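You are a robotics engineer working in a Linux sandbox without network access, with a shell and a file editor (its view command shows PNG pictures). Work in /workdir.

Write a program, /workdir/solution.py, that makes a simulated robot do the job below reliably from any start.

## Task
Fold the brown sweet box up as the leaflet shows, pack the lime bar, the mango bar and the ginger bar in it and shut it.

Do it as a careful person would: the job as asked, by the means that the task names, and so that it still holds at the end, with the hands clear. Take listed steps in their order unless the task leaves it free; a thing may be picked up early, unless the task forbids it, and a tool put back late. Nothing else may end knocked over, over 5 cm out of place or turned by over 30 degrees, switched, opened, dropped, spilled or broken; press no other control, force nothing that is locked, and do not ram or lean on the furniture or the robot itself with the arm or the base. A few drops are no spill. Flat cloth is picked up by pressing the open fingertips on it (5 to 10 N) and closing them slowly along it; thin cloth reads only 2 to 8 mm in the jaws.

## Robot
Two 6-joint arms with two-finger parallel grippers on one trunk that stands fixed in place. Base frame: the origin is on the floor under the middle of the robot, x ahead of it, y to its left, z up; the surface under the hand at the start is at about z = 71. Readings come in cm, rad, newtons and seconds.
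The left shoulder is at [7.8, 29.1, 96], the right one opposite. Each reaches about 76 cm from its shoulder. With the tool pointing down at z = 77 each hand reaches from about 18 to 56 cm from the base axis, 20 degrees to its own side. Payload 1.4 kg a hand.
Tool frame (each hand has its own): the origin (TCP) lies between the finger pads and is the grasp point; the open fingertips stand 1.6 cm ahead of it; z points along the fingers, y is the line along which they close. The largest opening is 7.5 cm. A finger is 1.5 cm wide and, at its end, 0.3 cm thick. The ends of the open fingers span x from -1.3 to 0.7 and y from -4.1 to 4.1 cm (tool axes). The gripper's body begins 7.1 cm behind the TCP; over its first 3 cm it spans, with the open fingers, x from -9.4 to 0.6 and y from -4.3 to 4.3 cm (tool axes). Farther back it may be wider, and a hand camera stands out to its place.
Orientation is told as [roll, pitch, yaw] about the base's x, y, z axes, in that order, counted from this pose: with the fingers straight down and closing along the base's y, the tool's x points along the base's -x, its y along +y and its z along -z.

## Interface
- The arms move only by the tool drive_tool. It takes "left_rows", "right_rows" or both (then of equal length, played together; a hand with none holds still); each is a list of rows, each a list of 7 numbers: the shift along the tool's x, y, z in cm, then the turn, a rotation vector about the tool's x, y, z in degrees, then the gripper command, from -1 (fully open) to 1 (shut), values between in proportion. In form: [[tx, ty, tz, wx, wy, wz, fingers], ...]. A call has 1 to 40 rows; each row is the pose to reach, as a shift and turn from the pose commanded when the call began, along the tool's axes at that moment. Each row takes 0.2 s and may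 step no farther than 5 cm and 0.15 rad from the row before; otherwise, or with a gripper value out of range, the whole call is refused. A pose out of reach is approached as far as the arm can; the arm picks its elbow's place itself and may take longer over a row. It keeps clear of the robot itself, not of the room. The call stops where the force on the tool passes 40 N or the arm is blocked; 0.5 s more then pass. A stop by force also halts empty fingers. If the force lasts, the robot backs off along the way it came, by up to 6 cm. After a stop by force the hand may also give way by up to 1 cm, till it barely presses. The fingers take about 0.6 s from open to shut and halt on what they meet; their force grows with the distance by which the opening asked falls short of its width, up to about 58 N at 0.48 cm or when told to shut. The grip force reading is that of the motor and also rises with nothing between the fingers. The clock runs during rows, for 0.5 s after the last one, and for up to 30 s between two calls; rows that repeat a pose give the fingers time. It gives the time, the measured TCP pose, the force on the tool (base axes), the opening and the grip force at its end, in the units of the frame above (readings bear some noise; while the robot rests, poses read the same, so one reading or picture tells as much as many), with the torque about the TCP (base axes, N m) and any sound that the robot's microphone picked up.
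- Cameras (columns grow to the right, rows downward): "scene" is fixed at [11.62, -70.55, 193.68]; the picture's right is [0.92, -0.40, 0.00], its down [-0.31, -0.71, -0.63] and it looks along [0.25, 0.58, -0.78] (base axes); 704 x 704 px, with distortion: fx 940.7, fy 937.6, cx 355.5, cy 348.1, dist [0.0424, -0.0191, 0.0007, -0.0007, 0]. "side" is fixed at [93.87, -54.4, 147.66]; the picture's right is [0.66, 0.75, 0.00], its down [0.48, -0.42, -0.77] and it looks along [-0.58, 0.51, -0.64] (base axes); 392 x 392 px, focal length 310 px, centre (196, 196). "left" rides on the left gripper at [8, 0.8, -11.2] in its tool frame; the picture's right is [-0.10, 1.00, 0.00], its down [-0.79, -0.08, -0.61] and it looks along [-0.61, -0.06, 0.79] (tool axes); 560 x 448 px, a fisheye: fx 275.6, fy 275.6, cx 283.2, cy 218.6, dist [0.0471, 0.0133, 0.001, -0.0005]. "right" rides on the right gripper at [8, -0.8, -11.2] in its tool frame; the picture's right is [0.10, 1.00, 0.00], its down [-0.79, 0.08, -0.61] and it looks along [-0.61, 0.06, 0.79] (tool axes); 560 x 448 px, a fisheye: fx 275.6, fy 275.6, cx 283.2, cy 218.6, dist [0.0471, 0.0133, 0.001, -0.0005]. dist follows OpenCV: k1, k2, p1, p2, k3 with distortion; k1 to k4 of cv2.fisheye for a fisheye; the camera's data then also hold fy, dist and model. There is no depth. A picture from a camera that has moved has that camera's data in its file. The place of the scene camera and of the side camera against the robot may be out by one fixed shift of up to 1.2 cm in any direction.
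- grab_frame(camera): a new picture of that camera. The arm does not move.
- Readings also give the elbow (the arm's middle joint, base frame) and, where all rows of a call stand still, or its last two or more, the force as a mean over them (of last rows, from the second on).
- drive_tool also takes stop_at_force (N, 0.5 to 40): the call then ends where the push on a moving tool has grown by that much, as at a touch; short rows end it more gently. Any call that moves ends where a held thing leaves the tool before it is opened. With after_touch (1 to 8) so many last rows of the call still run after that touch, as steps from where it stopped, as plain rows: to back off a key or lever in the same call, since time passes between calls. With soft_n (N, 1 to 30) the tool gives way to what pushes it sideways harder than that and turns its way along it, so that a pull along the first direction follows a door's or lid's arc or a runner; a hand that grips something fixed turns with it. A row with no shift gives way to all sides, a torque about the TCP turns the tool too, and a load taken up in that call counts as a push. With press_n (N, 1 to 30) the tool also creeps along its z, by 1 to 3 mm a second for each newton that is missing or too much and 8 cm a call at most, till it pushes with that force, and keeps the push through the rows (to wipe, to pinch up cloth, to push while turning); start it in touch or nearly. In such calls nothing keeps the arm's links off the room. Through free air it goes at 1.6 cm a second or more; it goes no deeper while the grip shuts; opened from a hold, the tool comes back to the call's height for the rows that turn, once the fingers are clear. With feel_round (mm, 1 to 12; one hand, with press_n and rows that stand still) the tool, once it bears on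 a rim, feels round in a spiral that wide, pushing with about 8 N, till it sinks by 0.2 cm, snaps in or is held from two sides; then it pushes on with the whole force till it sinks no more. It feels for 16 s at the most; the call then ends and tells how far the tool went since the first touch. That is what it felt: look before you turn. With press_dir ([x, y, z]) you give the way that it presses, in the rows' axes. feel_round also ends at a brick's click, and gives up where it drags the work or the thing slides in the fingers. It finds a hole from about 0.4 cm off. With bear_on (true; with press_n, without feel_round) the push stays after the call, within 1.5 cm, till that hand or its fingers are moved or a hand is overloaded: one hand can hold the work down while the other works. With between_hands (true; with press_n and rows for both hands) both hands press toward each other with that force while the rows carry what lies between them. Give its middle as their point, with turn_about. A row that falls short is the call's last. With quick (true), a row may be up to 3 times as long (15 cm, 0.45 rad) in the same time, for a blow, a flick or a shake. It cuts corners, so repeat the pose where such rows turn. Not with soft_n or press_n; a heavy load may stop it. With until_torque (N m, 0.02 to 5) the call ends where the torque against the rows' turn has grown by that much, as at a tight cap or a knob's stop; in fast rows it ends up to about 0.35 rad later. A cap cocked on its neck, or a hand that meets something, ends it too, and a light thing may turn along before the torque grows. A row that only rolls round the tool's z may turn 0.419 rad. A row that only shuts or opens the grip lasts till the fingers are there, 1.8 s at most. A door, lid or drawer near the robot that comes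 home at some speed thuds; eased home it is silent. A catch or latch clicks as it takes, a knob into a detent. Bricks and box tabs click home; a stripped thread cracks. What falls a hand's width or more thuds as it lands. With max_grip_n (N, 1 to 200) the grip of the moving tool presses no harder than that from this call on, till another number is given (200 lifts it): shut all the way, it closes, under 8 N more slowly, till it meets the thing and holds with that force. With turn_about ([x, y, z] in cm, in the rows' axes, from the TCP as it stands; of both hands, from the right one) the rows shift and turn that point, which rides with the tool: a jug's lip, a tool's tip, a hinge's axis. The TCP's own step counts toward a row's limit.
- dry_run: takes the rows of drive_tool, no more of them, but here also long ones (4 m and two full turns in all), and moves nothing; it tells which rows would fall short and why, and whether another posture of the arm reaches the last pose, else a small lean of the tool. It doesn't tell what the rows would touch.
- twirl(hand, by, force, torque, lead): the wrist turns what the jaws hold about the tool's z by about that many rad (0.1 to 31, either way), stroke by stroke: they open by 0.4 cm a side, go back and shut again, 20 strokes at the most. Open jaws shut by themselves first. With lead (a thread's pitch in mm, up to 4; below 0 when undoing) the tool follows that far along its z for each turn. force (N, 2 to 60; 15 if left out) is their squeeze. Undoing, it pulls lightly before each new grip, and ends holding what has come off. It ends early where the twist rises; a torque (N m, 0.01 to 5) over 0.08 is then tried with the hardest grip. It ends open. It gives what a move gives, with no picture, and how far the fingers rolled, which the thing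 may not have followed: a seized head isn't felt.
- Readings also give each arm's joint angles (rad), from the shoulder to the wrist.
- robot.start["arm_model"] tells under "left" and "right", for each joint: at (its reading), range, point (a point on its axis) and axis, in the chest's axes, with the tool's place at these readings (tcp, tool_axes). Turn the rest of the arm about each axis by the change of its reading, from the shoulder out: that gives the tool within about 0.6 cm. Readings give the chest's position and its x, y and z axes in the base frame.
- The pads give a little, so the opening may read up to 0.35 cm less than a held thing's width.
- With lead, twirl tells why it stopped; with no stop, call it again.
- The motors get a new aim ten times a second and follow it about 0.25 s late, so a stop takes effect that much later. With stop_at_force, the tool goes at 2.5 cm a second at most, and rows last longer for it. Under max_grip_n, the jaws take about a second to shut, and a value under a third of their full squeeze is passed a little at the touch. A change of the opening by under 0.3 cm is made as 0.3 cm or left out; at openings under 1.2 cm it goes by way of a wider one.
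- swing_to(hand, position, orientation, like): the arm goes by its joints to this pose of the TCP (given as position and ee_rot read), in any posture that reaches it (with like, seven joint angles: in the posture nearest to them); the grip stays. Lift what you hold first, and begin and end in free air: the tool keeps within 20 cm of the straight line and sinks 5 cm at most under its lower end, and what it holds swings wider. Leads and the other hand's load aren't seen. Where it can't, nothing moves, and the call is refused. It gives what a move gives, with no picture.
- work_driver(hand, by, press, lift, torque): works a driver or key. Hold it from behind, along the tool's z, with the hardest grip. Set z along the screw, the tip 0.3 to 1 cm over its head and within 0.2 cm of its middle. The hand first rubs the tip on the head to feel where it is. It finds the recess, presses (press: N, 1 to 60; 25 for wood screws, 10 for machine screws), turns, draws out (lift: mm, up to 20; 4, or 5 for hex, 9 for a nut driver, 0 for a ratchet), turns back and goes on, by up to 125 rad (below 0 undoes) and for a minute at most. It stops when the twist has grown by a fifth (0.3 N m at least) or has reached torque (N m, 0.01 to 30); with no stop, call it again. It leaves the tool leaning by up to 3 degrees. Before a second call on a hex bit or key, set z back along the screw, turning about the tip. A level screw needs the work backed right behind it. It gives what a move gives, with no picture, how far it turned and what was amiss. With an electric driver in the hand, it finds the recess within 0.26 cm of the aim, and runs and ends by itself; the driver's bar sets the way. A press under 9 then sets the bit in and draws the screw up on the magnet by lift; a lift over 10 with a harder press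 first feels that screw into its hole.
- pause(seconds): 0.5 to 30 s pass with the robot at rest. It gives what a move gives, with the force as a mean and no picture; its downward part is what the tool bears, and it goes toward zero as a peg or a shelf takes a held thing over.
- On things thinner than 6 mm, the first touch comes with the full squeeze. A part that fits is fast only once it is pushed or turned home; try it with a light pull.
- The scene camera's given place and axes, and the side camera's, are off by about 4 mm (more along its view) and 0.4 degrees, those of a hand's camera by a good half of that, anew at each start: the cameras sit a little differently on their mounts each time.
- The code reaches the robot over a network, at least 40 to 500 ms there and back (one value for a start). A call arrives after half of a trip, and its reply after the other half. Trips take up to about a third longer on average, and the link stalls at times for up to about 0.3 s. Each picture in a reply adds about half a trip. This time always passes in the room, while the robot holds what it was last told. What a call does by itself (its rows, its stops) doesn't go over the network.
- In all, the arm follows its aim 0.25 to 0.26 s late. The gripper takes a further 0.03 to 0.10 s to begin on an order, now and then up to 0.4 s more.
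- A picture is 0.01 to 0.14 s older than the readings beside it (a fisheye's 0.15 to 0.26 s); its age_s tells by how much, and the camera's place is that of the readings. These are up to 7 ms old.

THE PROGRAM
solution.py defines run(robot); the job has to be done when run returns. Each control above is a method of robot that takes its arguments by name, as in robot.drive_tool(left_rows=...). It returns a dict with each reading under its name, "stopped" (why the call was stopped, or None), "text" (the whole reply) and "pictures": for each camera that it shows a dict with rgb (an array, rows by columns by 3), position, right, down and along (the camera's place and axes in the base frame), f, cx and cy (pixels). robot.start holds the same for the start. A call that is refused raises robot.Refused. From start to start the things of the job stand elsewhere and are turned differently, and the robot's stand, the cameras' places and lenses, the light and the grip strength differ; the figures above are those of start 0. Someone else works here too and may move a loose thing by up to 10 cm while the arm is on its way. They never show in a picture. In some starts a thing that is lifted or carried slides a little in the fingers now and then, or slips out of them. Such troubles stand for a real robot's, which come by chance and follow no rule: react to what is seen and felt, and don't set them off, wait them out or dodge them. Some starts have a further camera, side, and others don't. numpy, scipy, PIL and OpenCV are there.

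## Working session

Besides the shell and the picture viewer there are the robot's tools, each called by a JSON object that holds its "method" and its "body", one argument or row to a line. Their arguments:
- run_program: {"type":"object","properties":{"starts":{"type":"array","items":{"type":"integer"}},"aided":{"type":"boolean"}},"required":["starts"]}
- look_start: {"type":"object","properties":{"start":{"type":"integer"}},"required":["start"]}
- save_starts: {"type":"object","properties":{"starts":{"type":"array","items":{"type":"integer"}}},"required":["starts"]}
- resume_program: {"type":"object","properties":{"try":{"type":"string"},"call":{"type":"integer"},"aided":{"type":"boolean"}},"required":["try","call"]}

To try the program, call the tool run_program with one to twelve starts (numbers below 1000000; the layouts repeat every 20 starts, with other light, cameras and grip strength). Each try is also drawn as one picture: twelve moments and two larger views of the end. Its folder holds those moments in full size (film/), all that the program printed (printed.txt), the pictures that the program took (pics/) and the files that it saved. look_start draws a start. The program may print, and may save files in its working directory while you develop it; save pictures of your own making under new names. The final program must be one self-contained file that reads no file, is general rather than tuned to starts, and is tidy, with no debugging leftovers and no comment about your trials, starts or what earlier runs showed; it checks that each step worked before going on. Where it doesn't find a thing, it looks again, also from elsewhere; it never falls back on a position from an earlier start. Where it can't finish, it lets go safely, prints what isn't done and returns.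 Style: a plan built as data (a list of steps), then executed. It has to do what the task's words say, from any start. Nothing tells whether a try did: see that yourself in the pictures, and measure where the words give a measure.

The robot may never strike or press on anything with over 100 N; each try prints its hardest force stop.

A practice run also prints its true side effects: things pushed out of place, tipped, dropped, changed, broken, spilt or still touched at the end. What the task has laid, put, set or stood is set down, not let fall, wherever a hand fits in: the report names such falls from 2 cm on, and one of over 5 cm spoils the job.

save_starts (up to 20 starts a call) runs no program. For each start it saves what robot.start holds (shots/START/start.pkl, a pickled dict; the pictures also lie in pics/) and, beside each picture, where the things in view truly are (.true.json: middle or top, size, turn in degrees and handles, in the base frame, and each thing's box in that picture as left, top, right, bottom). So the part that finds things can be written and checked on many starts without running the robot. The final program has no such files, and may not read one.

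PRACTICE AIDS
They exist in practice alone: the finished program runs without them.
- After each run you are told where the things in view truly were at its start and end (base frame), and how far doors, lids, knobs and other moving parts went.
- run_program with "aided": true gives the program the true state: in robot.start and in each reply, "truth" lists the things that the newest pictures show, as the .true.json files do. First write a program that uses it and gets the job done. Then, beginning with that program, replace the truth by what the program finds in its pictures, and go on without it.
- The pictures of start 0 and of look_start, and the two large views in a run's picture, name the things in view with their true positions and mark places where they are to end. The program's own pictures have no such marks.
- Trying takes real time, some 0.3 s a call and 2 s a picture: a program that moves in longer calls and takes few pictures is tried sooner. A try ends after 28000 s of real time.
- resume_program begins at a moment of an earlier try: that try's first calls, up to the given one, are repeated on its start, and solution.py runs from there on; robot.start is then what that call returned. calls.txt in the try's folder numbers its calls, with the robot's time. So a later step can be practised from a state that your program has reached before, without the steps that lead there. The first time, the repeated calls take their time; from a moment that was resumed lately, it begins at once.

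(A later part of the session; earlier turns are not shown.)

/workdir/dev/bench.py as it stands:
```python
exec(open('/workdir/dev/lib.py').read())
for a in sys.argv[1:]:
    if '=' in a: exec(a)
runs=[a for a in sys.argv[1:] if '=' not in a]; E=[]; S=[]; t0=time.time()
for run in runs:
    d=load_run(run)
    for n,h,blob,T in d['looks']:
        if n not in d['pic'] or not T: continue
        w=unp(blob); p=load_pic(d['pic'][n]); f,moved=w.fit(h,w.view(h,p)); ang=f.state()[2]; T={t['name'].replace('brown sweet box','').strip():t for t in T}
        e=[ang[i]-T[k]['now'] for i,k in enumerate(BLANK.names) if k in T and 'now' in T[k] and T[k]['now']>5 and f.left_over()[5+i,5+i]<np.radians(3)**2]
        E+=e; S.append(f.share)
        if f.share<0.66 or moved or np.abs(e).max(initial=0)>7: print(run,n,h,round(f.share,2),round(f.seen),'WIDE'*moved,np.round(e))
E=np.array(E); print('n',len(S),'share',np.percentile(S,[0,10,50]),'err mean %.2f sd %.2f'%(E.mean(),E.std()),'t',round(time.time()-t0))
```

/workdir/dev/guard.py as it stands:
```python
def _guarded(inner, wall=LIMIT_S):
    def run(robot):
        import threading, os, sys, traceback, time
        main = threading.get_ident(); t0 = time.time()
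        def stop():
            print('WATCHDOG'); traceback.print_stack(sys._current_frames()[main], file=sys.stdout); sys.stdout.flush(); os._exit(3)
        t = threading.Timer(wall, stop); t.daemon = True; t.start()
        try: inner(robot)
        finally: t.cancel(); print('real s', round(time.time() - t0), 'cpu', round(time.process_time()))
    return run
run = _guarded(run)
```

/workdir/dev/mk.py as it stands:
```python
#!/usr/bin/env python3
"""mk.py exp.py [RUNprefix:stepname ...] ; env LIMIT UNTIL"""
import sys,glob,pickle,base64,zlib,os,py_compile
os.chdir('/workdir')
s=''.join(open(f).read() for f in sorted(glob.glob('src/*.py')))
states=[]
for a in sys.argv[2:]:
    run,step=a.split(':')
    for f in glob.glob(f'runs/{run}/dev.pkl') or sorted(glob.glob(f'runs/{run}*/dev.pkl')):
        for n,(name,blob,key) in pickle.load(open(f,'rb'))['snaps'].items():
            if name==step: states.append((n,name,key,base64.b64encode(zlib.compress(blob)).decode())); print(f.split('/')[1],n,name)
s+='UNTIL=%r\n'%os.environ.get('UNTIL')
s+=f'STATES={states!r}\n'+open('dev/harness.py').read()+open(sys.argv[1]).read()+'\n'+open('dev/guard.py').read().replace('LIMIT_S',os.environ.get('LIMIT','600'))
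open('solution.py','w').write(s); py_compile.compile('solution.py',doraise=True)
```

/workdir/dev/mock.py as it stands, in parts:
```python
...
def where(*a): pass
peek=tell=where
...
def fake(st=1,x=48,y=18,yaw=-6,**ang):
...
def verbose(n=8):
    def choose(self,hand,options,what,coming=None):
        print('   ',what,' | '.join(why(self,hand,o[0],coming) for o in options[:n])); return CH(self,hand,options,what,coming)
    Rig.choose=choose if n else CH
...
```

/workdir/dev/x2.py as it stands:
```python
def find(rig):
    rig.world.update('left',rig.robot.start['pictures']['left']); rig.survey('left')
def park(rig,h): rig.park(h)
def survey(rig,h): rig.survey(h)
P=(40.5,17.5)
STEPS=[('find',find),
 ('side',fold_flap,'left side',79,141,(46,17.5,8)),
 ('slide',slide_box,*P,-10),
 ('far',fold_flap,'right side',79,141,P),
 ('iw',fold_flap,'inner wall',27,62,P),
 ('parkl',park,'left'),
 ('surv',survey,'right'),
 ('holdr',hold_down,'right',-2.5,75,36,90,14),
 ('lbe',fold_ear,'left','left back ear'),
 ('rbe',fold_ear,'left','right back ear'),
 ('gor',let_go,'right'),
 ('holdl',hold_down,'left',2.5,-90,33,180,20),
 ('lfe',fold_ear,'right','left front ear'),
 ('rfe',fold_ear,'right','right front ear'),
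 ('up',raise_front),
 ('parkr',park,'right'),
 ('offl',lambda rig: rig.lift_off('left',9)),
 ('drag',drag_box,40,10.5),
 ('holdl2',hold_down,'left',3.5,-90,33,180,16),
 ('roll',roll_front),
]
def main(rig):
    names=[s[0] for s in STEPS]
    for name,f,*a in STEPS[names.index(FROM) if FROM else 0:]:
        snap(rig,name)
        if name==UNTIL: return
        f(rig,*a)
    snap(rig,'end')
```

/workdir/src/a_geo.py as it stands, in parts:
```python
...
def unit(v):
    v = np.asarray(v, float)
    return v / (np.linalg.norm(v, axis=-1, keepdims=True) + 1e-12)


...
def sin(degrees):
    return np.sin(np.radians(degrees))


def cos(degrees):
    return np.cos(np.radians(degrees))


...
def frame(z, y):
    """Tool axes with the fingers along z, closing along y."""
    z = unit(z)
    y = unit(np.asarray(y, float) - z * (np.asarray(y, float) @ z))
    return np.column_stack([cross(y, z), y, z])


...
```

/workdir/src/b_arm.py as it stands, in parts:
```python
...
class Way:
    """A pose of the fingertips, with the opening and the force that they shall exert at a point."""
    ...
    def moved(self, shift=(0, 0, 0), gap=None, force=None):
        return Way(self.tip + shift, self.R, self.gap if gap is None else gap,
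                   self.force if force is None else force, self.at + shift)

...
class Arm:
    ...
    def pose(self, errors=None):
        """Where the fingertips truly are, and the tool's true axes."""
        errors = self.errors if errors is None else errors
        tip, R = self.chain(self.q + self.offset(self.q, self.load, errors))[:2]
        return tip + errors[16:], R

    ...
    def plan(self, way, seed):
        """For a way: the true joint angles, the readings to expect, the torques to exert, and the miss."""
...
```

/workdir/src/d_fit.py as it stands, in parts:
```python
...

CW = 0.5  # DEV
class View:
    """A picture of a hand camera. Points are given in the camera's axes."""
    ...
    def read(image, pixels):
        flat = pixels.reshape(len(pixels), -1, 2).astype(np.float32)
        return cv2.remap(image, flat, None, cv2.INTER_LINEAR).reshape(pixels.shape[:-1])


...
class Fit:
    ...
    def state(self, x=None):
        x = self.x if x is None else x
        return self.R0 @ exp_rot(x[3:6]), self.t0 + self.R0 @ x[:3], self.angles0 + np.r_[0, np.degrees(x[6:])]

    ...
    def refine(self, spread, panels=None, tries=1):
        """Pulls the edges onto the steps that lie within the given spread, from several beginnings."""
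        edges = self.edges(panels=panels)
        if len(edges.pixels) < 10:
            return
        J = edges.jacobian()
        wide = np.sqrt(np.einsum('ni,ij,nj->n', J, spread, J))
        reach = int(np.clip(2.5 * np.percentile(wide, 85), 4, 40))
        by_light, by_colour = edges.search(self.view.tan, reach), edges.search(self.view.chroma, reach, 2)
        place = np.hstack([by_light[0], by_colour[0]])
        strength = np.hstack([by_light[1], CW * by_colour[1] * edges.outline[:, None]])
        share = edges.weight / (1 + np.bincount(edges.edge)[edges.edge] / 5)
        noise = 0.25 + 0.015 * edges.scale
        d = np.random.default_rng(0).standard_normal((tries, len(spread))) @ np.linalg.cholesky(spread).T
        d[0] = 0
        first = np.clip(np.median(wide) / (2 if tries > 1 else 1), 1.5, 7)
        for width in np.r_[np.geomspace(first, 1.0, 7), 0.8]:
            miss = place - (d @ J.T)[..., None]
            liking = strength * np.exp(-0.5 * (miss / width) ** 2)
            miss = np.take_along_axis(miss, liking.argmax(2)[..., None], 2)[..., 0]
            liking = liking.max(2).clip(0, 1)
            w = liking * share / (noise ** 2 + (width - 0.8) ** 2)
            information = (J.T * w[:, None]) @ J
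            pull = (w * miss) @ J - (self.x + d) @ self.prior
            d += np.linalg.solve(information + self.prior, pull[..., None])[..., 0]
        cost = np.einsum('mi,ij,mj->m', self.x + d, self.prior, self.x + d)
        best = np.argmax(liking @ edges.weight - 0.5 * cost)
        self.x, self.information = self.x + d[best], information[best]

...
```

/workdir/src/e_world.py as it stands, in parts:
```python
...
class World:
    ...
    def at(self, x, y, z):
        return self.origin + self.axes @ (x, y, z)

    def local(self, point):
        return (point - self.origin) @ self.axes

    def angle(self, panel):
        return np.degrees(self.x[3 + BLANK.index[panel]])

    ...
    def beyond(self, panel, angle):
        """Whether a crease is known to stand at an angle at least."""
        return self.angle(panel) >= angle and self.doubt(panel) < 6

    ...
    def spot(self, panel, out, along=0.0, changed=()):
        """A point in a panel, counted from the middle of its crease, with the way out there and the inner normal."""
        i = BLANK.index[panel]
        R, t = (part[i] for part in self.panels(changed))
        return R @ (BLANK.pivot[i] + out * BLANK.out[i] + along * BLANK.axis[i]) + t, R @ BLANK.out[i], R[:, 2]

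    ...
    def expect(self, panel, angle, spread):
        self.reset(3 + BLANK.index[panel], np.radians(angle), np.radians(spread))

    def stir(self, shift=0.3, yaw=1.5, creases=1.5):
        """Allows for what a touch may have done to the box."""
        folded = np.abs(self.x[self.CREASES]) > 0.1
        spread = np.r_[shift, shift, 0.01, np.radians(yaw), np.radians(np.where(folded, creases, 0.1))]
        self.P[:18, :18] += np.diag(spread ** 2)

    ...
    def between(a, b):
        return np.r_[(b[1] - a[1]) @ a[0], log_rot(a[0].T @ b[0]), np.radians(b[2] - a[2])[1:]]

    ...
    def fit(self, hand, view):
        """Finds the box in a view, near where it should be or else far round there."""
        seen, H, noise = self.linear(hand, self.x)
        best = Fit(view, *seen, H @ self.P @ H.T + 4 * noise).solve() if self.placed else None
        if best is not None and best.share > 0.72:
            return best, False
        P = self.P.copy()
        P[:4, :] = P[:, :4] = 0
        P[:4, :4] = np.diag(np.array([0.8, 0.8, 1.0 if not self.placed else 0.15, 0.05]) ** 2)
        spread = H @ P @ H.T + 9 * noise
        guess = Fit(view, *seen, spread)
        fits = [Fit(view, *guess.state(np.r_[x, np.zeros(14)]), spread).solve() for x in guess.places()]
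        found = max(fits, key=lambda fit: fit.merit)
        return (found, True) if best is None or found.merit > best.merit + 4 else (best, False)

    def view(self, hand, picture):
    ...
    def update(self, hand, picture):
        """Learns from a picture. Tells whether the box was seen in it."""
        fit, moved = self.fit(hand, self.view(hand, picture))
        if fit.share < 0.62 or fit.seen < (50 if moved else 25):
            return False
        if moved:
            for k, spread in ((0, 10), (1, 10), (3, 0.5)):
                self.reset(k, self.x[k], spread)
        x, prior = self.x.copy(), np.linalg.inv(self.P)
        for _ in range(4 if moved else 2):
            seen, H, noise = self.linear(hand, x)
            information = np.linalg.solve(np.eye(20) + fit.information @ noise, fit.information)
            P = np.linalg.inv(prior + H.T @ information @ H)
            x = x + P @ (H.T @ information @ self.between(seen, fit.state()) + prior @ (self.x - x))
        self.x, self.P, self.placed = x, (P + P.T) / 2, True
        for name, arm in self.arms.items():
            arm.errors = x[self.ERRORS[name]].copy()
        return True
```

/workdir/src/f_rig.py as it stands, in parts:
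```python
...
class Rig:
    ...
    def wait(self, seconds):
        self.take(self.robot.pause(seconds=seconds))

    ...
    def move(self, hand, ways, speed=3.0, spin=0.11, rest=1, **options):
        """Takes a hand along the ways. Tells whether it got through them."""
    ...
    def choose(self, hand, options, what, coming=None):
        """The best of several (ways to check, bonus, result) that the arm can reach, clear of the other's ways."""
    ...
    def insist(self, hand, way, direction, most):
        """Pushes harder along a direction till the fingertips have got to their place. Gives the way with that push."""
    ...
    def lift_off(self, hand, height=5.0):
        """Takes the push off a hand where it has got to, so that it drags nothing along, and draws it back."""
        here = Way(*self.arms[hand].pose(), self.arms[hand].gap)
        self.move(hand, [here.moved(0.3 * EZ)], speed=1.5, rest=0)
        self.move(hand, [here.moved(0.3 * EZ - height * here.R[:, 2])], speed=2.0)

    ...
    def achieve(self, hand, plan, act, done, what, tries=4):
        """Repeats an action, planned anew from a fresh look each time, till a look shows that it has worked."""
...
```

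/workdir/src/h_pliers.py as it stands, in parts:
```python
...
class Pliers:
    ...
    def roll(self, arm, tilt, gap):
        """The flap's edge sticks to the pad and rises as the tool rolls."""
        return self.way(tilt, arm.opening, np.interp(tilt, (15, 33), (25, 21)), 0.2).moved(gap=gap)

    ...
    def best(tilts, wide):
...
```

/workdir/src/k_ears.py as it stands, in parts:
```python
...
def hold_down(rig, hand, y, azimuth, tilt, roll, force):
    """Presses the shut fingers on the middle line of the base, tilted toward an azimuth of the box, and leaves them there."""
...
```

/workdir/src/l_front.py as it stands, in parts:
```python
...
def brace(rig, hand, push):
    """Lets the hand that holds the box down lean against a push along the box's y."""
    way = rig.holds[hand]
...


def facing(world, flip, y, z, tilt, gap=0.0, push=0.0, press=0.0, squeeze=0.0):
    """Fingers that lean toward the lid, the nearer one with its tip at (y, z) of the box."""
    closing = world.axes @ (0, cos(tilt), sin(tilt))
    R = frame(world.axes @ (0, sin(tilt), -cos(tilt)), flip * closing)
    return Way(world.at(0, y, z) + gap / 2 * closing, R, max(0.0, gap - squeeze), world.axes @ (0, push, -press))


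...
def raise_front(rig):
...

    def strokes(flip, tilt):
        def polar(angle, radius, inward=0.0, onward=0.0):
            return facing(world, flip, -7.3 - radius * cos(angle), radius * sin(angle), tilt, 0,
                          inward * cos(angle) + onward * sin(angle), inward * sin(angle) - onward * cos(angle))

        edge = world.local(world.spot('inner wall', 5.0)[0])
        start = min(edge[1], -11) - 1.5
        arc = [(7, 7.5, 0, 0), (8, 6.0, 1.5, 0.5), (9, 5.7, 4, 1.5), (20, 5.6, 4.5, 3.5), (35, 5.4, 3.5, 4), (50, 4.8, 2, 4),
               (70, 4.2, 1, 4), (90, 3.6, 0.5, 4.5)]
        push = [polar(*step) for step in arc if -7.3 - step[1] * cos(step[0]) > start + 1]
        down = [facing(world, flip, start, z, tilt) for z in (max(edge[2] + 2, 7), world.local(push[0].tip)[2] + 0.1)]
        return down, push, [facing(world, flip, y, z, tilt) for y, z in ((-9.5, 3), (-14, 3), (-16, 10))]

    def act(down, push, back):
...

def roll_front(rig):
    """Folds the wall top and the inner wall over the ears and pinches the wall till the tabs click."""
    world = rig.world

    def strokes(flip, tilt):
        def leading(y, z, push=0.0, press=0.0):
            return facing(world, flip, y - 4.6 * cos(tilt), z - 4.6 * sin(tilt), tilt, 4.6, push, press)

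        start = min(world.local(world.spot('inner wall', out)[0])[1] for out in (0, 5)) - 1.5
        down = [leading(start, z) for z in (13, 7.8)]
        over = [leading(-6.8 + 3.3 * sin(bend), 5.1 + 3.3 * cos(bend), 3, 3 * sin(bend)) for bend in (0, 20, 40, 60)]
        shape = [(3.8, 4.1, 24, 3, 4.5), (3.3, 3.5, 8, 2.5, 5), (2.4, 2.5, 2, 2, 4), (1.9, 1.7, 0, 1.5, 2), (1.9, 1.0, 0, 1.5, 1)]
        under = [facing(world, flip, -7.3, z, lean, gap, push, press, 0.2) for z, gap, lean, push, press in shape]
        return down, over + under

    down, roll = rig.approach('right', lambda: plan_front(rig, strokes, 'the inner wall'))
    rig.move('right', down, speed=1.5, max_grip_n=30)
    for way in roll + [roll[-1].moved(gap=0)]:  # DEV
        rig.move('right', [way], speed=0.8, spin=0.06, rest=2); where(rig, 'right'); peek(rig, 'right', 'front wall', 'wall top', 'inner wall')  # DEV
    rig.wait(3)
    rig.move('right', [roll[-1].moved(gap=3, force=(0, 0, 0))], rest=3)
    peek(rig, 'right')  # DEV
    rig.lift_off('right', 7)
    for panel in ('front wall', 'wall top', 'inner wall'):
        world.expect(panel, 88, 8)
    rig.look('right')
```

View /workdir/v/a.png

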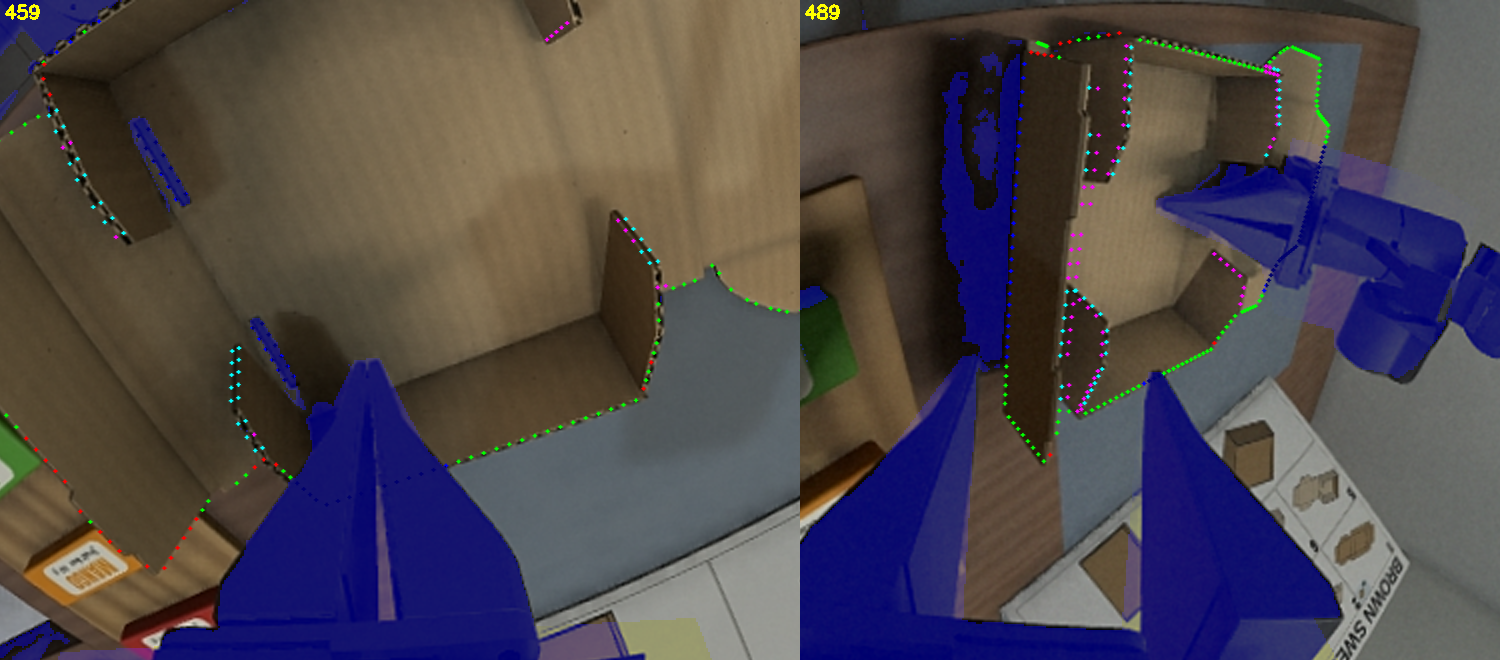

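```bash
cd /workdir && python3 - <<'E'
s=open('src/d_fit.py').read()
s=s.replace("CW = 0.5  # DEV\n","").replace("CW * by_colour","0.5 * by_colour")
open('src/d_fit.py','w').write(s)
s=open('src/e_world.py').read()
s=s.replace('''        return (found, True) if best is None or found.merit > best.merit + 4 else (best, False)
''','''        if best is None:
            return found, True
        apart = np.linalg.norm(self.between(best.state(), found.state())[:6] * (1, 1, 1, 10, 10, 10))
        return (found, True) if found.merit > best.merit + (4 if apart > 1 else 12) else (best, False)
''')
s=s.replace("if fit.share < 0.62 or fit.seen < (50 if moved else 25):","if fit.share < (0.62 if moved else 0.5) or fit.seen < (45 if moved else 25):")
open('src/e_world.py','w').write(s)
E
python3 dev/bench.py 042 046; LIMIT=900 dev/mk.py dev/x2.py 046:roll
```

```text
042 307 right 0.83 51 WIDE [-1. -2. -2.]
042 323 left 0.89 165 WIDE [-1.  1. -1. -1.]
042 326 left 0.87 104 WIDE [ 1.  1. -0. -2.]
042 328 left 0.88 52 WIDE [-1.  3. -1. -1.]
042 346 left 0.82 107  [ 1.  1. 10.  3. -1.]
046 489 right 0.69 86 WIDE [-1. -2.  1.  0. -1.  0.  2. -0.]
046 492 right 0.66 71  [-2. -1. -0.  1. -1. -0.  1. -1.]
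046 495 right 0.57 88  [-2. -1.  0. -0. -1.  0.  1. -1.]
046 501 right 0.58 89  [-1. -1.  0.  0. -1.  0.  1. -1.]
046 510 right 0.63 68  [-2. -0. -1.  1. -1. -1.  1. -1.]
046 513 right 0.57 89  [-1. -1.  0.  0. -1.  0.  1. -2.]
046 516 right 0.64 67  [-3. -1. -1.  1. -1. -0.  1. -1.]
n 34 share [0.57 0.63 0.83] err mean -0.32 sd 1.54 t 16
046_start1 486 roll
```

{"method": "resume_program", "body": {
  "try": "046_start1",
  "call": 486,
  "aided": true
}}

```text
start 1: the program ran to its end; ended at 882 s after 33 calls; force stops 0; side effects: sweets is still touched; picture: runs/047_start1/film.png
truly, at the start (base frame, cm): brown sweet box middle [48.5, 18.4, 73.1], turned -6.0 degrees; lime bar middle [40.9, -11.4, 74.7], turned -91.0 degrees; brown sweet box inside top [48.5, 18.5, 73.3], turned -6.0 degrees; mango bar middle [48.9, -11.4, 74.7], turned -91.0 degrees; ginger bar middle [56.9, -11.5, 74.7], turned -91.0 degrees; brown sweet box left side middle [38.0, 19.6, 73.1], turned to -0.0 degrees (shut 90.0, open 0.0); brown sweet box left front ear middle [36.9, 9.9, 73.1], turned to -0.0 degrees (shut 90.0, open 0.0); brown sweet box left back ear middle [39.1, 29.0, 73.1], turned to 0.0 degrees (shut 90.0, open 0.0); sweets board middle [48.9, -11.4, 73.4], turned -91.0 degrees; brown sweet box front wall middle [47.4, 8.9, 73.1], turned to -0.0 degrees (shut 90.0, open 0.0); brown sweet box wall top middle [47.1, 6.2, 73.1], turned to -0.0 degrees (shut 90.0, open 0.0); brown sweet box back wall middle [49.5, 27.8, 73.1], turned to -0.0 degrees (shut 90.0, open 0.0); brown sweet box inner wall middle [46.8, 3.6, 73.1], turned to 0.0 degrees (shut 90.0, open 0.0); brown sweet box left lid wing middle [41.2, 38.2, 73.1], turned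 to 0.0 degrees (shut 90.0, open 0.0); brown sweet box right side middle [58.9, 17.2, 73.1], turned to -0.0 degrees (shut 90.0, open 0.0); brown sweet box lid middle [50.6, 36.8, 73.1], turned to 0.0 degrees (shut 90.0, open 0.0)
truly, at the end (base frame, cm): brown sweet box middle [42.1, 11.7, 73.1], turned -10.0 degrees; lime bar middle [40.9, -11.4, 74.7], turned -91.0 degrees; brown sweet box inside top [42.2, 11.8, 73.3], turned -10.0 degrees; mango bar middle [48.9, -11.4, 74.7], turned -91.0 degrees; ginger bar middle [56.9, -11.5, 74.7], turned -91.0 degrees; brown sweet box back wall middle [43.8, 21.0, 73.1], turned to 0.0 degrees (shut 90.0, open 0.0); brown sweet box left back ear middle [36.9, 19.8, 76.3], turned to 83.8 degrees (shut 90.0, open 0.0); brown sweet box right back ear middle [50.0, 17.6, 76.3], turned to 80.6 degrees (shut 90.0, open 0.0); brown sweet box inner wall middle [40.5, 2.4, 80.2], turned to 34.0 degrees (shut 90.0, open 0.0); brown sweet box right side middle [51.1, 10.0, 75.3], turned to 66.6 degrees (shut 90.0, open 0.0); brown sweet box left side middle [33.2, 13.3, 75.3], turned to 66.8 degrees (shut 90.0, open 0.0); brown sweet box wall top middle [40.4, 2.2, 77.6], turned to 1.3 degrees (shut 90.0, open 0.0); brown sweet box front wall middle [40.7, 3.5, 75.2], turned to 61.3 degrees (shut 90.0, open 0.0); brown sweet box right front ear middle [47.2, 3.8, 76.5], turned to 90.2 degrees (shut 90.0, open 0.0); brown sweet box left front ear middle [34.6, 6.0, 76.5], turned to 87.4 degrees (shut 90.0, open 0.0); brown sweet box lid middle [45.4, 29.9, 73.1], turned to -0.0 degrees (shut 90.0, open 0.0)
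truly, parts that move: brown sweet box left side turns from 90 (shut) to 0 (open) degrees: -0 at the start, -0 to 81 on the way, 66.8 at the end; brown sweet box left front ear turns from 90 (shut) to 0 (open) degrees: -0 at the start, -0 to 143.7 on the way, 87.4 at the end; brown sweet box left back ear turns from 90 (shut) to 0 (open) degrees: 0 at the start, 0 to 83.8 on the way, 83.8 at the end; brown sweet box front wall turns from 90 (shut) to 0 (open) degrees: -0 at the start, -0 to 107.3 on the way, 61.3 at the end; brown sweet box wall top turns from 90 (shut) to 0 (open) degrees: -0 at the start, -0 to 11.7 on the way, 1.3 at the end; brown sweet box back wall turns from 90 (shut) to 0 (open) degrees: -0 at the start, -0 to -0 on the way, 0 at the end; brown sweet box inner wall turns from 90 (shut) to 0 (open) degrees: 0 at the start, 0 to 62.5 on the way, 34 at the end; brown sweet box left lid wing turns from 90 (shut) to 0 (open) degrees: 0 at the start, 0 to 0 on the way, 0 at the end
real s 87 cpu 6
```

```bash
cd /workdir && cat runs/047*/out.txt | cut -c1-190
```

```text
resumed roll 486 mismatch 0.02
== roll @487 t=837.7
  #490 r 0.55/90 box 40.4 11.5 -10 err(-1.7 -0.2 -0.1 -0 t0) ls 80/81 lfe 87/87 lbe 84/84 rs 70/71 rfe 90/90 rbe 81/81 fw 41/40 iw 30/30
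     r tip [ 0.33 -7.87  7.4 ] z [ 0.01  0.73 -0.69] dq [ 0.1 -0.1 -0.6 -1.  -0.6  0.2] gap 4.54
    #493 true {'iw': 31.2, 'wt': 1.7, 'fw': 66.5}
     r tip [ 0.16 -6.91  7.1 ] z [ 0.    0.72 -0.7 ] dq [ 0.1 -0.2 -0.6 -0.  -0.3  0.1] gap 4.54
    #495 true {'iw': 31.0, 'wt': 1.7, 'fw': 76.7}
     r tip [ 0.15 -5.61  7.24] z [ 0.    0.73 -0.68] dq [ 0.2 -0.9 -0.4 -0.7 -0.9  0.5] gap 4.51
    #497 true {'iw': 30.8, 'wt': 1.7, 'fw': 91.0, 'lfe': 93.5}
     r tip [ 0.19 -4.85  7.11] z [-0.01  0.74 -0.67] dq [-0.2 -1.6 -0.2 -0.8 -2.2  1.1] gap 4.51
    #499 true {'iw': 30.5, 'wt': 1.9, 'fw': 99.7, 'rfe': 127.0, 'lfe': 129.8, 'ls': 70.8}
     r tip [ 0.29 -3.63  6.6 ] z [ 0.    0.47 -0.88] dq [ 0.4 -0.9 -1.8 -0.9 -2.1  0.9] gap 3.91
    #501 true {'iw': 36.4, 'wt': 7.1, 'fw': 105.1, 'rfe': 142.7, 'lfe': 142.5, 'ls': 66.5}
     r tip [ 0.35 -2.92  6.09] z [ 0.02  0.25 -0.97] dq [ 0.5 -2.  -1.2 -2.5 -3.   0.7] gap 3.34
    #503 true {'iw': 44.6, 'wt': 9.5, 'fw': 106.8, 'rfe': 143.7, 'lfe': 143.5, 'rs': 64.0, 'ls': 64.1}
     r tip [ 0.56 -2.6   6.04] z [ 0.02  0.18 -0.98] dq [ 0.4 -2.9 -2.  -2.7 -3.9  0.5] gap 2.62
    #505 true {'iw': 44.7, 'wt': 9.6, 'fw': 107.3, 'rfe': 143.6, 'lfe': 143.5, 'rs': 63.2, 'ls': 63.2}
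     r tip [ 0.57 -2.28  5.88] z [ 0.03  0.17 -0.99] dq [ 0.6 -3.3 -2.1 -3.5 -4.6  1. ] gap 1.43
    #507 true {'iw': 54.9, 'wt': 11.2, 'fw': 104.5, 'rfe': 136.5, 'lfe': 136.5, 'rs': 64.8, 'ls': 64.9}
     r tip [ 0.67 -2.67  5.8 ] z [ 0.04  0.17 -0.99] dq [ 0.7 -3.6 -1.5 -4.  -4.   1. ] gap 0.71
    #509 true {'iw': 57.6, 'wt': 11.5, 'fw': 104.0, 'rfe': 138.2, 'lfe': 138.2, 'rs': 65.6, 'ls': 65.7}
     r tip [ 0.67 -2.95  5.68] z [ 0.03  0.15 -0.99] dq [ 0.7 -3.3 -1.9 -3.2 -3.6  1.3] gap 0.0
    #511 true {'iw': 57.8, 'wt': 11.5, 'fw': 104.5, 'rfe': 139.5, 'lfe': 139.5, 'rs': 66.1, 'ls': 66.2}
    #514 true {'iw': 62.5, 'wt': 11.7, 'fw': 97.3, 'lbe': 83.8, 'rbe': 80.6, 'rfe': 127.3, 'lfe': 127.2, 'rs': 66.5, 'ls': 66.7}
  #518 r NOT SEEN WIDE 0.61/97 box 40.4 11.5 -10 err(-1.7 -0.2 -0.1 -0 t0) ls 80/67 rs 70/67 fw 88~8/61 wt 88~8/1 iw 88~8/34
== end @519 t=882.2
```

```bash
cd /workdir
python3 - <<'E'
s=open('src/l_front.py').read()
a=s.index("    def strokes(flip, tilt):\n        def leading"); b=s.index("    down, roll = rig.approach")
s=s[:a]+'''    def strokes(flip, tilt):
        def leading(y, z, push=0.0, press=0.0):
            return facing(world, flip, y - 4.3 * cos(tilt), z - 4.3 * sin(tilt), tilt, 4.3, push, press)

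        _, y, z = world.local(world.spot('inner wall', 2.8)[0])
        start = min(world.local(world.spot('inner wall', out)[0])[1] for out in (0, 5)) - 1.5
        down = [leading(start, z + 5), leading(start, z)]
        over = [leading(*step) for step in ((y, z, 0.3, 0), (-7.7, 7.5, 1, 0.5), (-5.7, 7.0, 1.5, 2), (-4.8, 5.9, 1.5, 2.5))]
        shape = [(3.0, 4.2, 37, 1.7, 2.8), (3.0, 3.5, 24, 2.4, 2.6), (2.9, 2.7, 8, 2.8, 2.2), (2.4, 2.0, 0, 2.6, 1.5), (1.9, 1.3, 0, 2, 1)]
        under = [facing(world, flip, -7.3, z, lean, gap, push, press) for z, gap, lean, push, press in shape]
        return down, over + under

'''+s[b:]
open('src/l_front.py','w').write(s)
E
LIMIT=900 dev/mk.py dev/x2.py 046:roll
```

```text
046_start1 486 roll
```

{"method": "resume_program", "body": {
  "try": "046_start1",
  "call": 486,
  "aided": true
}}

```text
start 1: the program ran to its end; ended at 879 s after 33 calls; force stops 0; side effects: sweets is still touched; picture: runs/048_start1/film.png
truly, at the start (base frame, cm): brown sweet box middle [48.5, 18.4, 73.1], turned -6.0 degrees; lime bar middle [40.9, -11.4, 74.7], turned -91.0 degrees; brown sweet box inside top [48.5, 18.5, 73.3], turned -6.0 degrees; mango bar middle [48.9, -11.4, 74.7], turned -91.0 degrees; ginger bar middle [56.9, -11.5, 74.7], turned -91.0 degrees; brown sweet box left side middle [38.0, 19.6, 73.1], turned to -0.0 degrees (shut 90.0, open 0.0); brown sweet box left front ear middle [36.9, 9.9, 73.1], turned to -0.0 degrees (shut 90.0, open 0.0); brown sweet box left back ear middle [39.1, 29.0, 73.1], turned to 0.0 degrees (shut 90.0, open 0.0); sweets board middle [48.9, -11.4, 73.4], turned -91.0 degrees; brown sweet box front wall middle [47.4, 8.9, 73.1], turned to -0.0 degrees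 (shut 90.0, open 0.0); brown sweet box wall top middle [47.1, 6.2, 73.1], turned to -0.0 degrees (shut 90.0, open 0.0); brown sweet box back wall middle [49.5, 27.8, 73.1], turned to -0.0 degrees (shut 90.0, open 0.0); brown sweet box inner wall middle [46.8, 3.6, 73.1], turned to 0.0 degrees (shut 90.0, open 0.0); brown sweet box left lid wing middle [41.2, 38.2, 73.1], turned to 0.0 degrees (shut 90.0, open 0.0); brown sweet box right side middle [58.9, 17.2, 73.1], turned to -0.0 degrees (shut 90.0, open 0.0); brown sweet box lid middle [50.6, 36.8, 73.1], turned to 0.0 degrees (shut 90.0, open 0.0)
truly, at the end (base frame, cm): brown sweet box middle [42.2, 11.7, 73.1], turned -10.0 degrees; lime bar middle [40.9, -11.4, 74.7], turned -91.0 degrees; brown sweet box inside top [42.2, 11.8, 73.3], turned -10.0 degrees; mango bar middle [48.9, -11.4, 74.7], turned -91.0 degrees; ginger bar middle [56.9, -11.5, 74.7], turned -91.0 degrees; brown sweet box back wall middle [43.8, 21.1, 73.2], turned to 0.0 degrees (shut 90.0, open 0.0); brown sweet box left back ear middle [36.8, 19.9, 76.4], turned to 83.8 degrees (shut 90.0, open 0.0); brown sweet box inner wall middle [40.5, 2.7, 80.3], turned to 34.8 degrees (shut 90.0, open 0.0); brown sweet box right back ear middle [50.2, 17.6, 76.4], turned to 80.6 degrees (shut 90.0, open 0.0); brown sweet box left side middle [33.1, 13.3, 75.3], turned to 65.0 degrees (shut 90.0, open 0.0); brown sweet box right side middle [51.2, 10.0, 75.3], turned to 63.4 degrees (shut 90.0, open 0.0); brown sweet box wall top middle [40.5, 2.5, 77.7], turned to 1.3 degrees (shut 90.0, open 0.0); brown sweet box front wall middle [40.7, 3.6, 75.3], turned to 64.0 degrees (shut 90.0, open 0.0); brown sweet box right front ear middle [47.4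, 3.8, 76.6], turned to 90.3 degrees (shut 90.0, open 0.0); brown sweet box left front ear middle [34.5, 6.1, 76.5], turned to 89.1 degrees (shut 90.0, open 0.0); brown sweet box lid middle [45.4, 29.9, 73.2], turned to -0.0 degrees (shut 90.0, open 0.0)
truly, parts that move: brown sweet box left side turns from 90 (shut) to 0 (open) degrees: -0 at the start, -0 to 81 on the way, 65 at the end; brown sweet box left front ear turns from 90 (shut) to 0 (open) degrees: -0 at the start, -0 to 151.8 on the way, 89.1 at the end; brown sweet box left back ear turns from 90 (shut) to 0 (open) degrees: 0 at the start, 0 to 83.8 on the way, 83.8 at the end; brown sweet box front wall turns from 90 (shut) to 0 (open) degrees: -0 at the start, -0 to 110.5 on the way, 64 at the end; brown sweet box wall top turns from 90 (shut) to 0 (open) degrees: -0 at the start, -0 to 13.8 on the way, 1.3 at the end; brown sweet box back wall turns from 90 (shut) to 0 (open) degrees: -0 at the start, -0 to -0 on the way, 0 at the end; brown sweet box inner wall turns from 90 (shut) to 0 (open) degrees: 0 at the start, 0 to 64.3 on the way, 34.8 at the end; brown sweet box left lid wing turns from 90 (shut) to 0 (open) degrees: 0 at the start, 0 to 0 on the way, 0 at the end
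real s 79 cpu 4
```

```bash
cd /workdir && cat runs/048*/out.txt | cut -c1-190
```

```text
resumed roll 486 mismatch 0.02
== roll @487 t=837.7
  #490 r 0.56/85 box 40.4 11.5 -10 err(-1.7 -0.2 -0.1 -0 t0) ls 80/81 lfe 87/87 lbe 84/84 rs 70/71 rfe 90/90 rbe 81/81 fw 40/40 iw 30/30
     r tip [  0.23 -13.6    4.71] z [ 0.    0.71 -0.71] dq [-0.   0.1 -0.4  0.1  0.1 -0. ] gap 4.22
    #493 true {'iw': 30.7, 'fw': 43.5}
     r tip [ 0.1  -9.34  5.91] z [ 0.    0.7  -0.71] dq [-0.1  0.  -0.2  0.5  0.3 -0.1] gap 4.22
    #495 true {'wt': 3.2, 'iw': 34.1, 'fw': 76.6}
     r tip [ 0.07 -7.27  5.63] z [ 0.    0.71 -0.7 ] dq [-0.2 -0.3  0.4 -0.6 -0.3 -0.1] gap 4.22
    #497 true {'wt': 5.3, 'iw': 39.0, 'fw': 90.6, 'rfe': 94.5}
     r tip [ 0.06 -6.26  4.86] z [-0.    0.72 -0.7 ] dq [-0.2 -0.5  0.   0.  -0.7  0. ] gap 4.24
    #499 true {'wt': 11.9, 'iw': 53.0, 'fw': 94.6, 'rfe': 105.8, 'lfe': 120.7}
     r tip [ 0.06 -5.68  4.66] z [-0.    0.61 -0.79] dq [-0.3 -0.6  0.5 -0.4 -0.7 -0.1] gap 4.24
    #501 true {'wt': 12.8, 'iw': 54.3, 'fw': 101.6, 'rfe': 139.8, 'lfe': 137.3, 'ls': 69.9}
     r tip [ 0.17 -4.87  4.73] z [-0.    0.44 -0.9 ] dq [-0.1 -0.6 -0.5 -0.8 -1.6 -0. ] gap 3.55
    #503 true {'wt': 13.6, 'iw': 60.4, 'fw': 104.4, 'rfe': 145.3, 'lfe': 145.3, 'ls': 68.7}
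     r tip [ 0.28 -4.59  4.98] z [ 0.    0.21 -0.98] dq [-0.1 -1.7 -0.7 -0.8 -2.4  0.1] gap 2.71
    #505 true {'wt': 13.7, 'iw': 61.7, 'fw': 106.5, 'rfe': 149.9, 'lfe': 150.0, 'ls': 66.7}
     r tip [ 0.35 -4.61  5.09] z [ 0.01  0.08 -1.  ] dq [ 0.  -3.1 -0.  -1.2 -2.3  0.1] gap 1.97
    #507 true {'wt': 11.8, 'iw': 64.2, 'fw': 108.0, 'rfe': 151.7, 'lfe': 151.8, 'rs': 64.7, 'ls': 64.7}
     r tip [ 0.36 -4.67  5.19] z [ 0.02  0.09 -1.  ] dq [ 0.2 -3.9  0.1 -1.3 -2.2  0.5] gap 1.43
    #509 true {'wt': 12.1, 'iw': 59.4, 'fw': 109.1, 'rfe': 148.6, 'lfe': 148.7, 'rs': 62.5, 'ls': 62.6}
     r tip [ 0.4  -4.4   5.27] z [ 0.02  0.1  -0.99] dq [ 0.2 -3.8 -0.2 -1.5 -2.6  0.5] gap 0.0
    #511 true {'wt': 11.0, 'iw': 54.2, 'fw': 109.9, 'rfe': 147.5, 'lfe': 147.6, 'rs': 60.5, 'ls': 60.6}
    #514 true {'iw': 59.5, 'wt': 9.8, 'fw': 108.9, 'lbe': 83.8, 'rbe': 80.6, 'rfe': 145.6, 'lfe': 145.6, 'rs': 60.8, 'ls': 60.9}
  #518 r 0.59/158 box 40.5 11.5 -10 err(-1.7 -0.2 -0.1 -0 t0) ls 79/65 rs 70/63 fw 61/64 wt 83~3/1 iw 88~8/35
== end @519 t=879.3
```

```bash
cd /workdir
python3 - <<'E'
s=open('src/l_front.py').read()
a=s.index("def facing"); b=s.index("def roll_front")
s=s[:a]+'''def facing(world, flip, y, z, tilt, gap=0.0, push=0.0, press=0.0, x=0.0):
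    """Fingers that lean toward the lid, the nearer one with its tip at (x, y, z) of the box."""
    closing = world.axes @ (0, cos(tilt), sin(tilt))
    R = frame(world.axes @ (0, sin(tilt), -cos(tilt)), flip * closing)
    return Way(world.at(x, y, z) + gap / 2 * closing, R, gap, world.axes @ (0, push, -press))


def swinging(world, flip, tilt, middle, angle, radius, inward=0.0, onward=0.0):
    """Shut fingers at an angle round a crease of the front, pushing toward it and round it."""
    return facing(world, flip, middle[0] - radius * cos(angle), middle[1] + radius * sin(angle), tilt, 0,
                  inward * cos(angle) + onward * sin(angle), inward * sin(angle) - onward * cos(angle))


def plan_front(rig, strokes, what, tilts=(45, 40, 35)):
    options = [([way for ways in strokes(flip, tilt) for way in ways][::2], -0.004 * abs(tilt - tilts[0]), strokes(flip, tilt))
               for flip in (1, -1) for tilt in tilts]
    return rig.choose('right', options, what)


def watched(rig, ways, **options):  # DEV
    for way in ways:  # DEV
        rig.move('right', [way], **options); where(rig, 'right'); peek(rig, 'right', 'front wall', 'wall top', 'inner wall')  # DEV


def crease_inner_wall(rig):
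    """Pushes the raised inner wall right over, while the front wall, not yet creased, stays down."""
    world = rig.world

    def strokes(flip, tilt):
        def round_crease(*step):
            return swinging(world, flip, tilt, (-12.55, 0.4), *step)

        start = world.angle('inner wall')
        arc = [(30, 3.2, 0, 0.5), (55, 3.0, 0, 1.5), (80, 2.9, 0.3, 2), (105, 2.9, 0.3, 2), (130, 2.9, 0.3, 2), (150, 2.9, 0.3, 2)]
        push = [round_crease(*step) for step in arc if step[0] > start - 8]
        _, y, _ = world.local(world.spot('inner wall', 5.0)[0])
        low = 1.0 if start < 45 else 2.5
        down = [facing(world, flip, min(y, -13) - 1.5, z, tilt) for z in (8, low)]
        under = [facing(world, flip, -15.6, low, tilt)] * int(start < 45)
        return down, under + push, [round_crease(angle, 3) for angle in (125, 95, 65)] + [facing(world, flip, -17, 9, tilt)]

    def act(down, push, back):
        brace(rig, 'left', 2)
        rig.move('right', down, speed=1.5, max_grip_n=10)
        watched(rig, push, speed=0.8)
        rig.wait(4)
        rig.move('right', back, speed=1.2)
        world.stir(0.5)
        world.expect('inner wall', 85, 15)

    rig.achieve('right', lambda: plan_front(rig, strokes, 'the inner wall'), act, lambda: world.beyond('inner wall', 72),
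                'the inner wall does not stay folded', 2)


def crease_front_wall(rig):
    """Takes the upright inner wall by its faces and lifts it till the front wall's crease gives."""
    world = rig.world

    def strokes(flip, tilt):
        def holding(angle, gap, up=0.0):
            lean = tilt - 0.15 * angle
            y, z = -7.15 - 5.4 * cos(angle) - 2.2 * sin(lean), 5.4 * sin(angle) + 2.2 * cos(lean)
            return facing(world, flip, y - gap / 2 * cos(lean), z - gap / 2 * sin(lean), lean, gap, up * sin(angle), -up * cos(angle), -2.5)

        start = world.angle('front wall')
        around = holding(start, 4.0)
        over = around.moved(-6 * around.R[:, 2])
        return [over, around], [holding(angle, 0, np.interp(angle, (start, 20), (0, 3))) for angle in np.linspace(start, 36, 6)]

    def act(down, lift):
        brace(rig, 'left', 0)
        rig.move('right', down, speed=1.5, max_grip_n=20)
        rig.move('right', lift[:1], rest=6)
        watched(rig, lift, speed=0.6)
        rig.insist('right', lift[-1], unit(lift[-1].force), 8)
        where(rig, 'right'); peek(rig, 'right', 'front wall', 'wall top', 'inner wall')  # DEV
        rig.wait(4)
        rig.move('right', lift[3:4], speed=0.8)
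        rig.move('right', [Way(*rig.arms['right'].pose(), 4.5)], rest=3)
        rig.lift_off('right', 6.5)
        world.stir(0.5)
        world.expect('front wall', 18, 10)
        world.expect('inner wall', 65, 12)

    rig.achieve('right', lambda: plan_front(rig, strokes, 'the inner wall', (0, 5, 10)), act, lambda: world.beyond('front wall', 11),
                'the front wall does not come up', 2)


def raise_front(rig):
    """Pushes the shut fingers under the corner of the creased front wall and swings it upright."""
    world = rig.world

    def strokes(flip, tilt):
        start = world.angle('front wall')
        arc = [(8, 5.6, 0.5, 0), (15, 5.0, 1.5, 1), (30, 4.8, 1.5, 2), (50, 4.4, 0.5, 2.5), (70, 4.0, 0, 2.5), (86, 3.8, 0, 2.5)]
        push = [swinging(world, flip, tilt, (-7.45, 0), *step) for step in arc if step[0] > start - 22]
        low = world.local(push[0].tip)[2]
        outer = min(world.local(world.spot('inner wall', out)[0])[1] for out in (0, 5))
        down = [facing(world, flip, outer - 1.5, z, tilt) for z in (8, low)]
        return down, push, [facing(world, flip, y, z, tilt) for y, z in ((-9.5, 3), (-13, 3), (-15, 10))]

    def act(down, push, back):
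        brace(rig, 'left', 2.5)
        rig.move('right', down, speed=1.5, max_grip_n=10)
        watched(rig, push, speed=0.8)
        rig.wait(4)
        rig.move('right', back, speed=1.2)
        world.stir(0.5)
        world.expect('front wall', 46, 12)
        world.expect('inner wall', world.angle('inner wall'), 8)

    rig.achieve('right', lambda: plan_front(rig, strokes, 'the front wall'), act, lambda: world.beyond('front wall', 35),
                'the front wall does not stay up', 2)


'''+s[b:]
s=s.replace('''    for way in roll + [roll[-1].moved(gap=0)]:  # DEV
        rig.move('right', [way], speed=0.8, spin=0.06, rest=2); where(rig, 'right'); peek(rig, 'right', 'front wall', 'wall top', 'inner wall')  # DEV
''','''    watched(rig, roll + [roll[-1].moved(gap=0)], speed=0.8, spin=0.06, rest=2)
''')
s=s.replace("((y, z, 0.3, 0), (-7.7, 7.5, 1, 0.5), (-5.7, 7.0, 1.5, 2), (-4.8, 5.9, 1.5, 2.5))","((y, z, 0.3, 0.3), (-6.6, 6.7, 0.7, 1), (-5.2, 5.9, 1.2, 1.5))")
s=s.replace("world.spot('inner wall', 2.8)","world.spot('inner wall', 3.4)")
s=s.replace("shape = [(3.0, 4.2, 37, 1.7, 2.8), (3.0, 3.5, 24, 2.4, 2.6), (2.9, 2.7, 8, 2.8, 2.2), (2.4, 2.0, 0, 2.6, 1.5), (1.9, 1.3, 0, 2, 1)]\n        under = [facing(world, flip, -7.3, z, lean, gap, push, press) for z, gap, lean, push, press in shape]",
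"shape = [(-8.0, 2.6, 4.2, 35, 1.2, 2), (-7.8, 2.6, 3.5, 22, 1.5, 2.2), (-7.6, 2.6, 2.7, 8, 1.8, 2), (-7.4, 2.3, 2.0, 0, 2, 1.5),\n                 (-7.3, 1.9, 1.3, 0, 2, 1)]\n        under = [facing(world, flip, y, z, lean, gap, push, press) for y, z, gap, lean, push, press in shape]")
open('src/l_front.py','w').write(s)
s=open('dev/x2.py').read()
s=s.replace(" ('up',raise_front),"," ('up',crease_inner_wall),\n ('lift',crease_front_wall),\n ('raise',raise_front),")
open('dev/x2.py','w').write(s)
E
cat dev/t11.py
```

```text
exec(open('/workdir/dev/mock.py').read())
for dx,dy,yaw in ((0,0,-10),(1.5,1.5,-4),(-1.5,-1.5,-16)):
    r=fake(1,40.5+dx,17.5+dy,yaw,left_side=76,right_side=76,inner_wall=28); r.look=lambda h:1; verbose(0)
    hold_down(r,'right',-2.5,75,36,90,14); print(r.said)
    r=fake(1,40.5+dx,17.5+dy,yaw,left_side=76,right_side=76,inner_wall=28,left_back_ear=88,right_back_ear=88); r.look=lambda h:1
    hold_down(r,'left',2.5,-90,33,180,20); print(r.said)
    for ear in ('left front ear','right front ear'):
        d,p,b=plan_ear(r,'right',ear,148); print('  ',why(r,'right',p),put(r,'right',p[-1])); r.world.expect(ear,88,1)
    verbose(3); raise_front(r); verbose(0)
    r.world.x[1]-=7; put(r,'right',Way((30,-40,96),DOWN,0)); hold_down(r,'left',3.5,-90,33,180,16); print(r.said); verbose(3)
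    roll_front(r)
```

```bash
cd /workdir && cat > dev/t11.py <<'E'
exec(open('/workdir/dev/mock.py').read())
def ach(h,plan,act,done,what,tries=0):
    try: plan()
    except Failed as e: print(e)
for dx,dy,yaw in ((0,0,-10),(1.5,1.5,-4),(-1.5,-1.5,-16)):
    r=fake(1,40.5+dx,17.5+dy,yaw,left_side=76,right_side=76,inner_wall=28,left_back_ear=88,right_back_ear=88,left_front_ear=86,right_front_ear=86); r.achieve=ach
    verbose(0); hold_down(r,'left',2.5,-90,33,180,20); print(r.said); verbose(6)
    crease_inner_wall(r); r.world.expect('inner wall',86,1); crease_front_wall(r); r.world.expect('inner wall',66,1); r.world.expect('front wall',16,1); raise_front(r)
E
python3 dev/t11.py
```

```text
l at [0.3 1.8 0.6] tilt 33 az -90 x -90 q [ -4.  50. 103.  36.  58.  73.] cap 1.00
    the inner wall ok | ok | ok | J6=-0.12@0 | J6=-0.14@0 | J6=-0.14@0
    the inner wall ok | ok | ok | J6=0.05@0 | J6=0.03@0 | J6=0.01@0
    the front wall ok | ok | ok | J6=-0.05@5 | J6=-0.07@5 | J6=-0.08@5
l at [0.3 1.8 0.6] tilt 33 az -90 x -90 q [ -7.  50. 104.  34.  58.  77.] cap 1.00
    the inner wall ok | ok | ok | J6=-0.16@2 miss=-2.66@0 | J6=-0.16@2 miss=-2.90@0 | J6=-0.16@2 miss=-2.99@0
    the inner wall J4stop=-0.00@3 elbow=0.01@3 J4=0.10@3 miss=-0.63@3 | ok | ok | J6=-0.09@0 | J6=-0.12@0 | J6=-0.14@0
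    the front wall ok | ok | ok | J6=-0.16@2 miss=-1.06@5 | J6=-0.16@2 miss=-1.37@5 | J6=-0.16@2 miss=-1.54@5
l at [0.3 1.8 0.6] tilt 33 az -90 x -90 q [ -1.  50. 102.  38.  59.  70.] cap 1.00
    the inner wall ok | ok | ok | J6=0.05@0 beam=0.11@0 | J6=0.04@0 | J6=0.03@0
    the inner wall ok | ok | ok | ok | ok | ok
    the front wall ok | ok | ok | J6=0.10@5 | J6=0.09@5 | J6=0.08@5
```

```bash
cd /workdir && LIMIT=1200 dev/mk.py dev/x2.py 043:up
```

```text
043_start1 414 up
```

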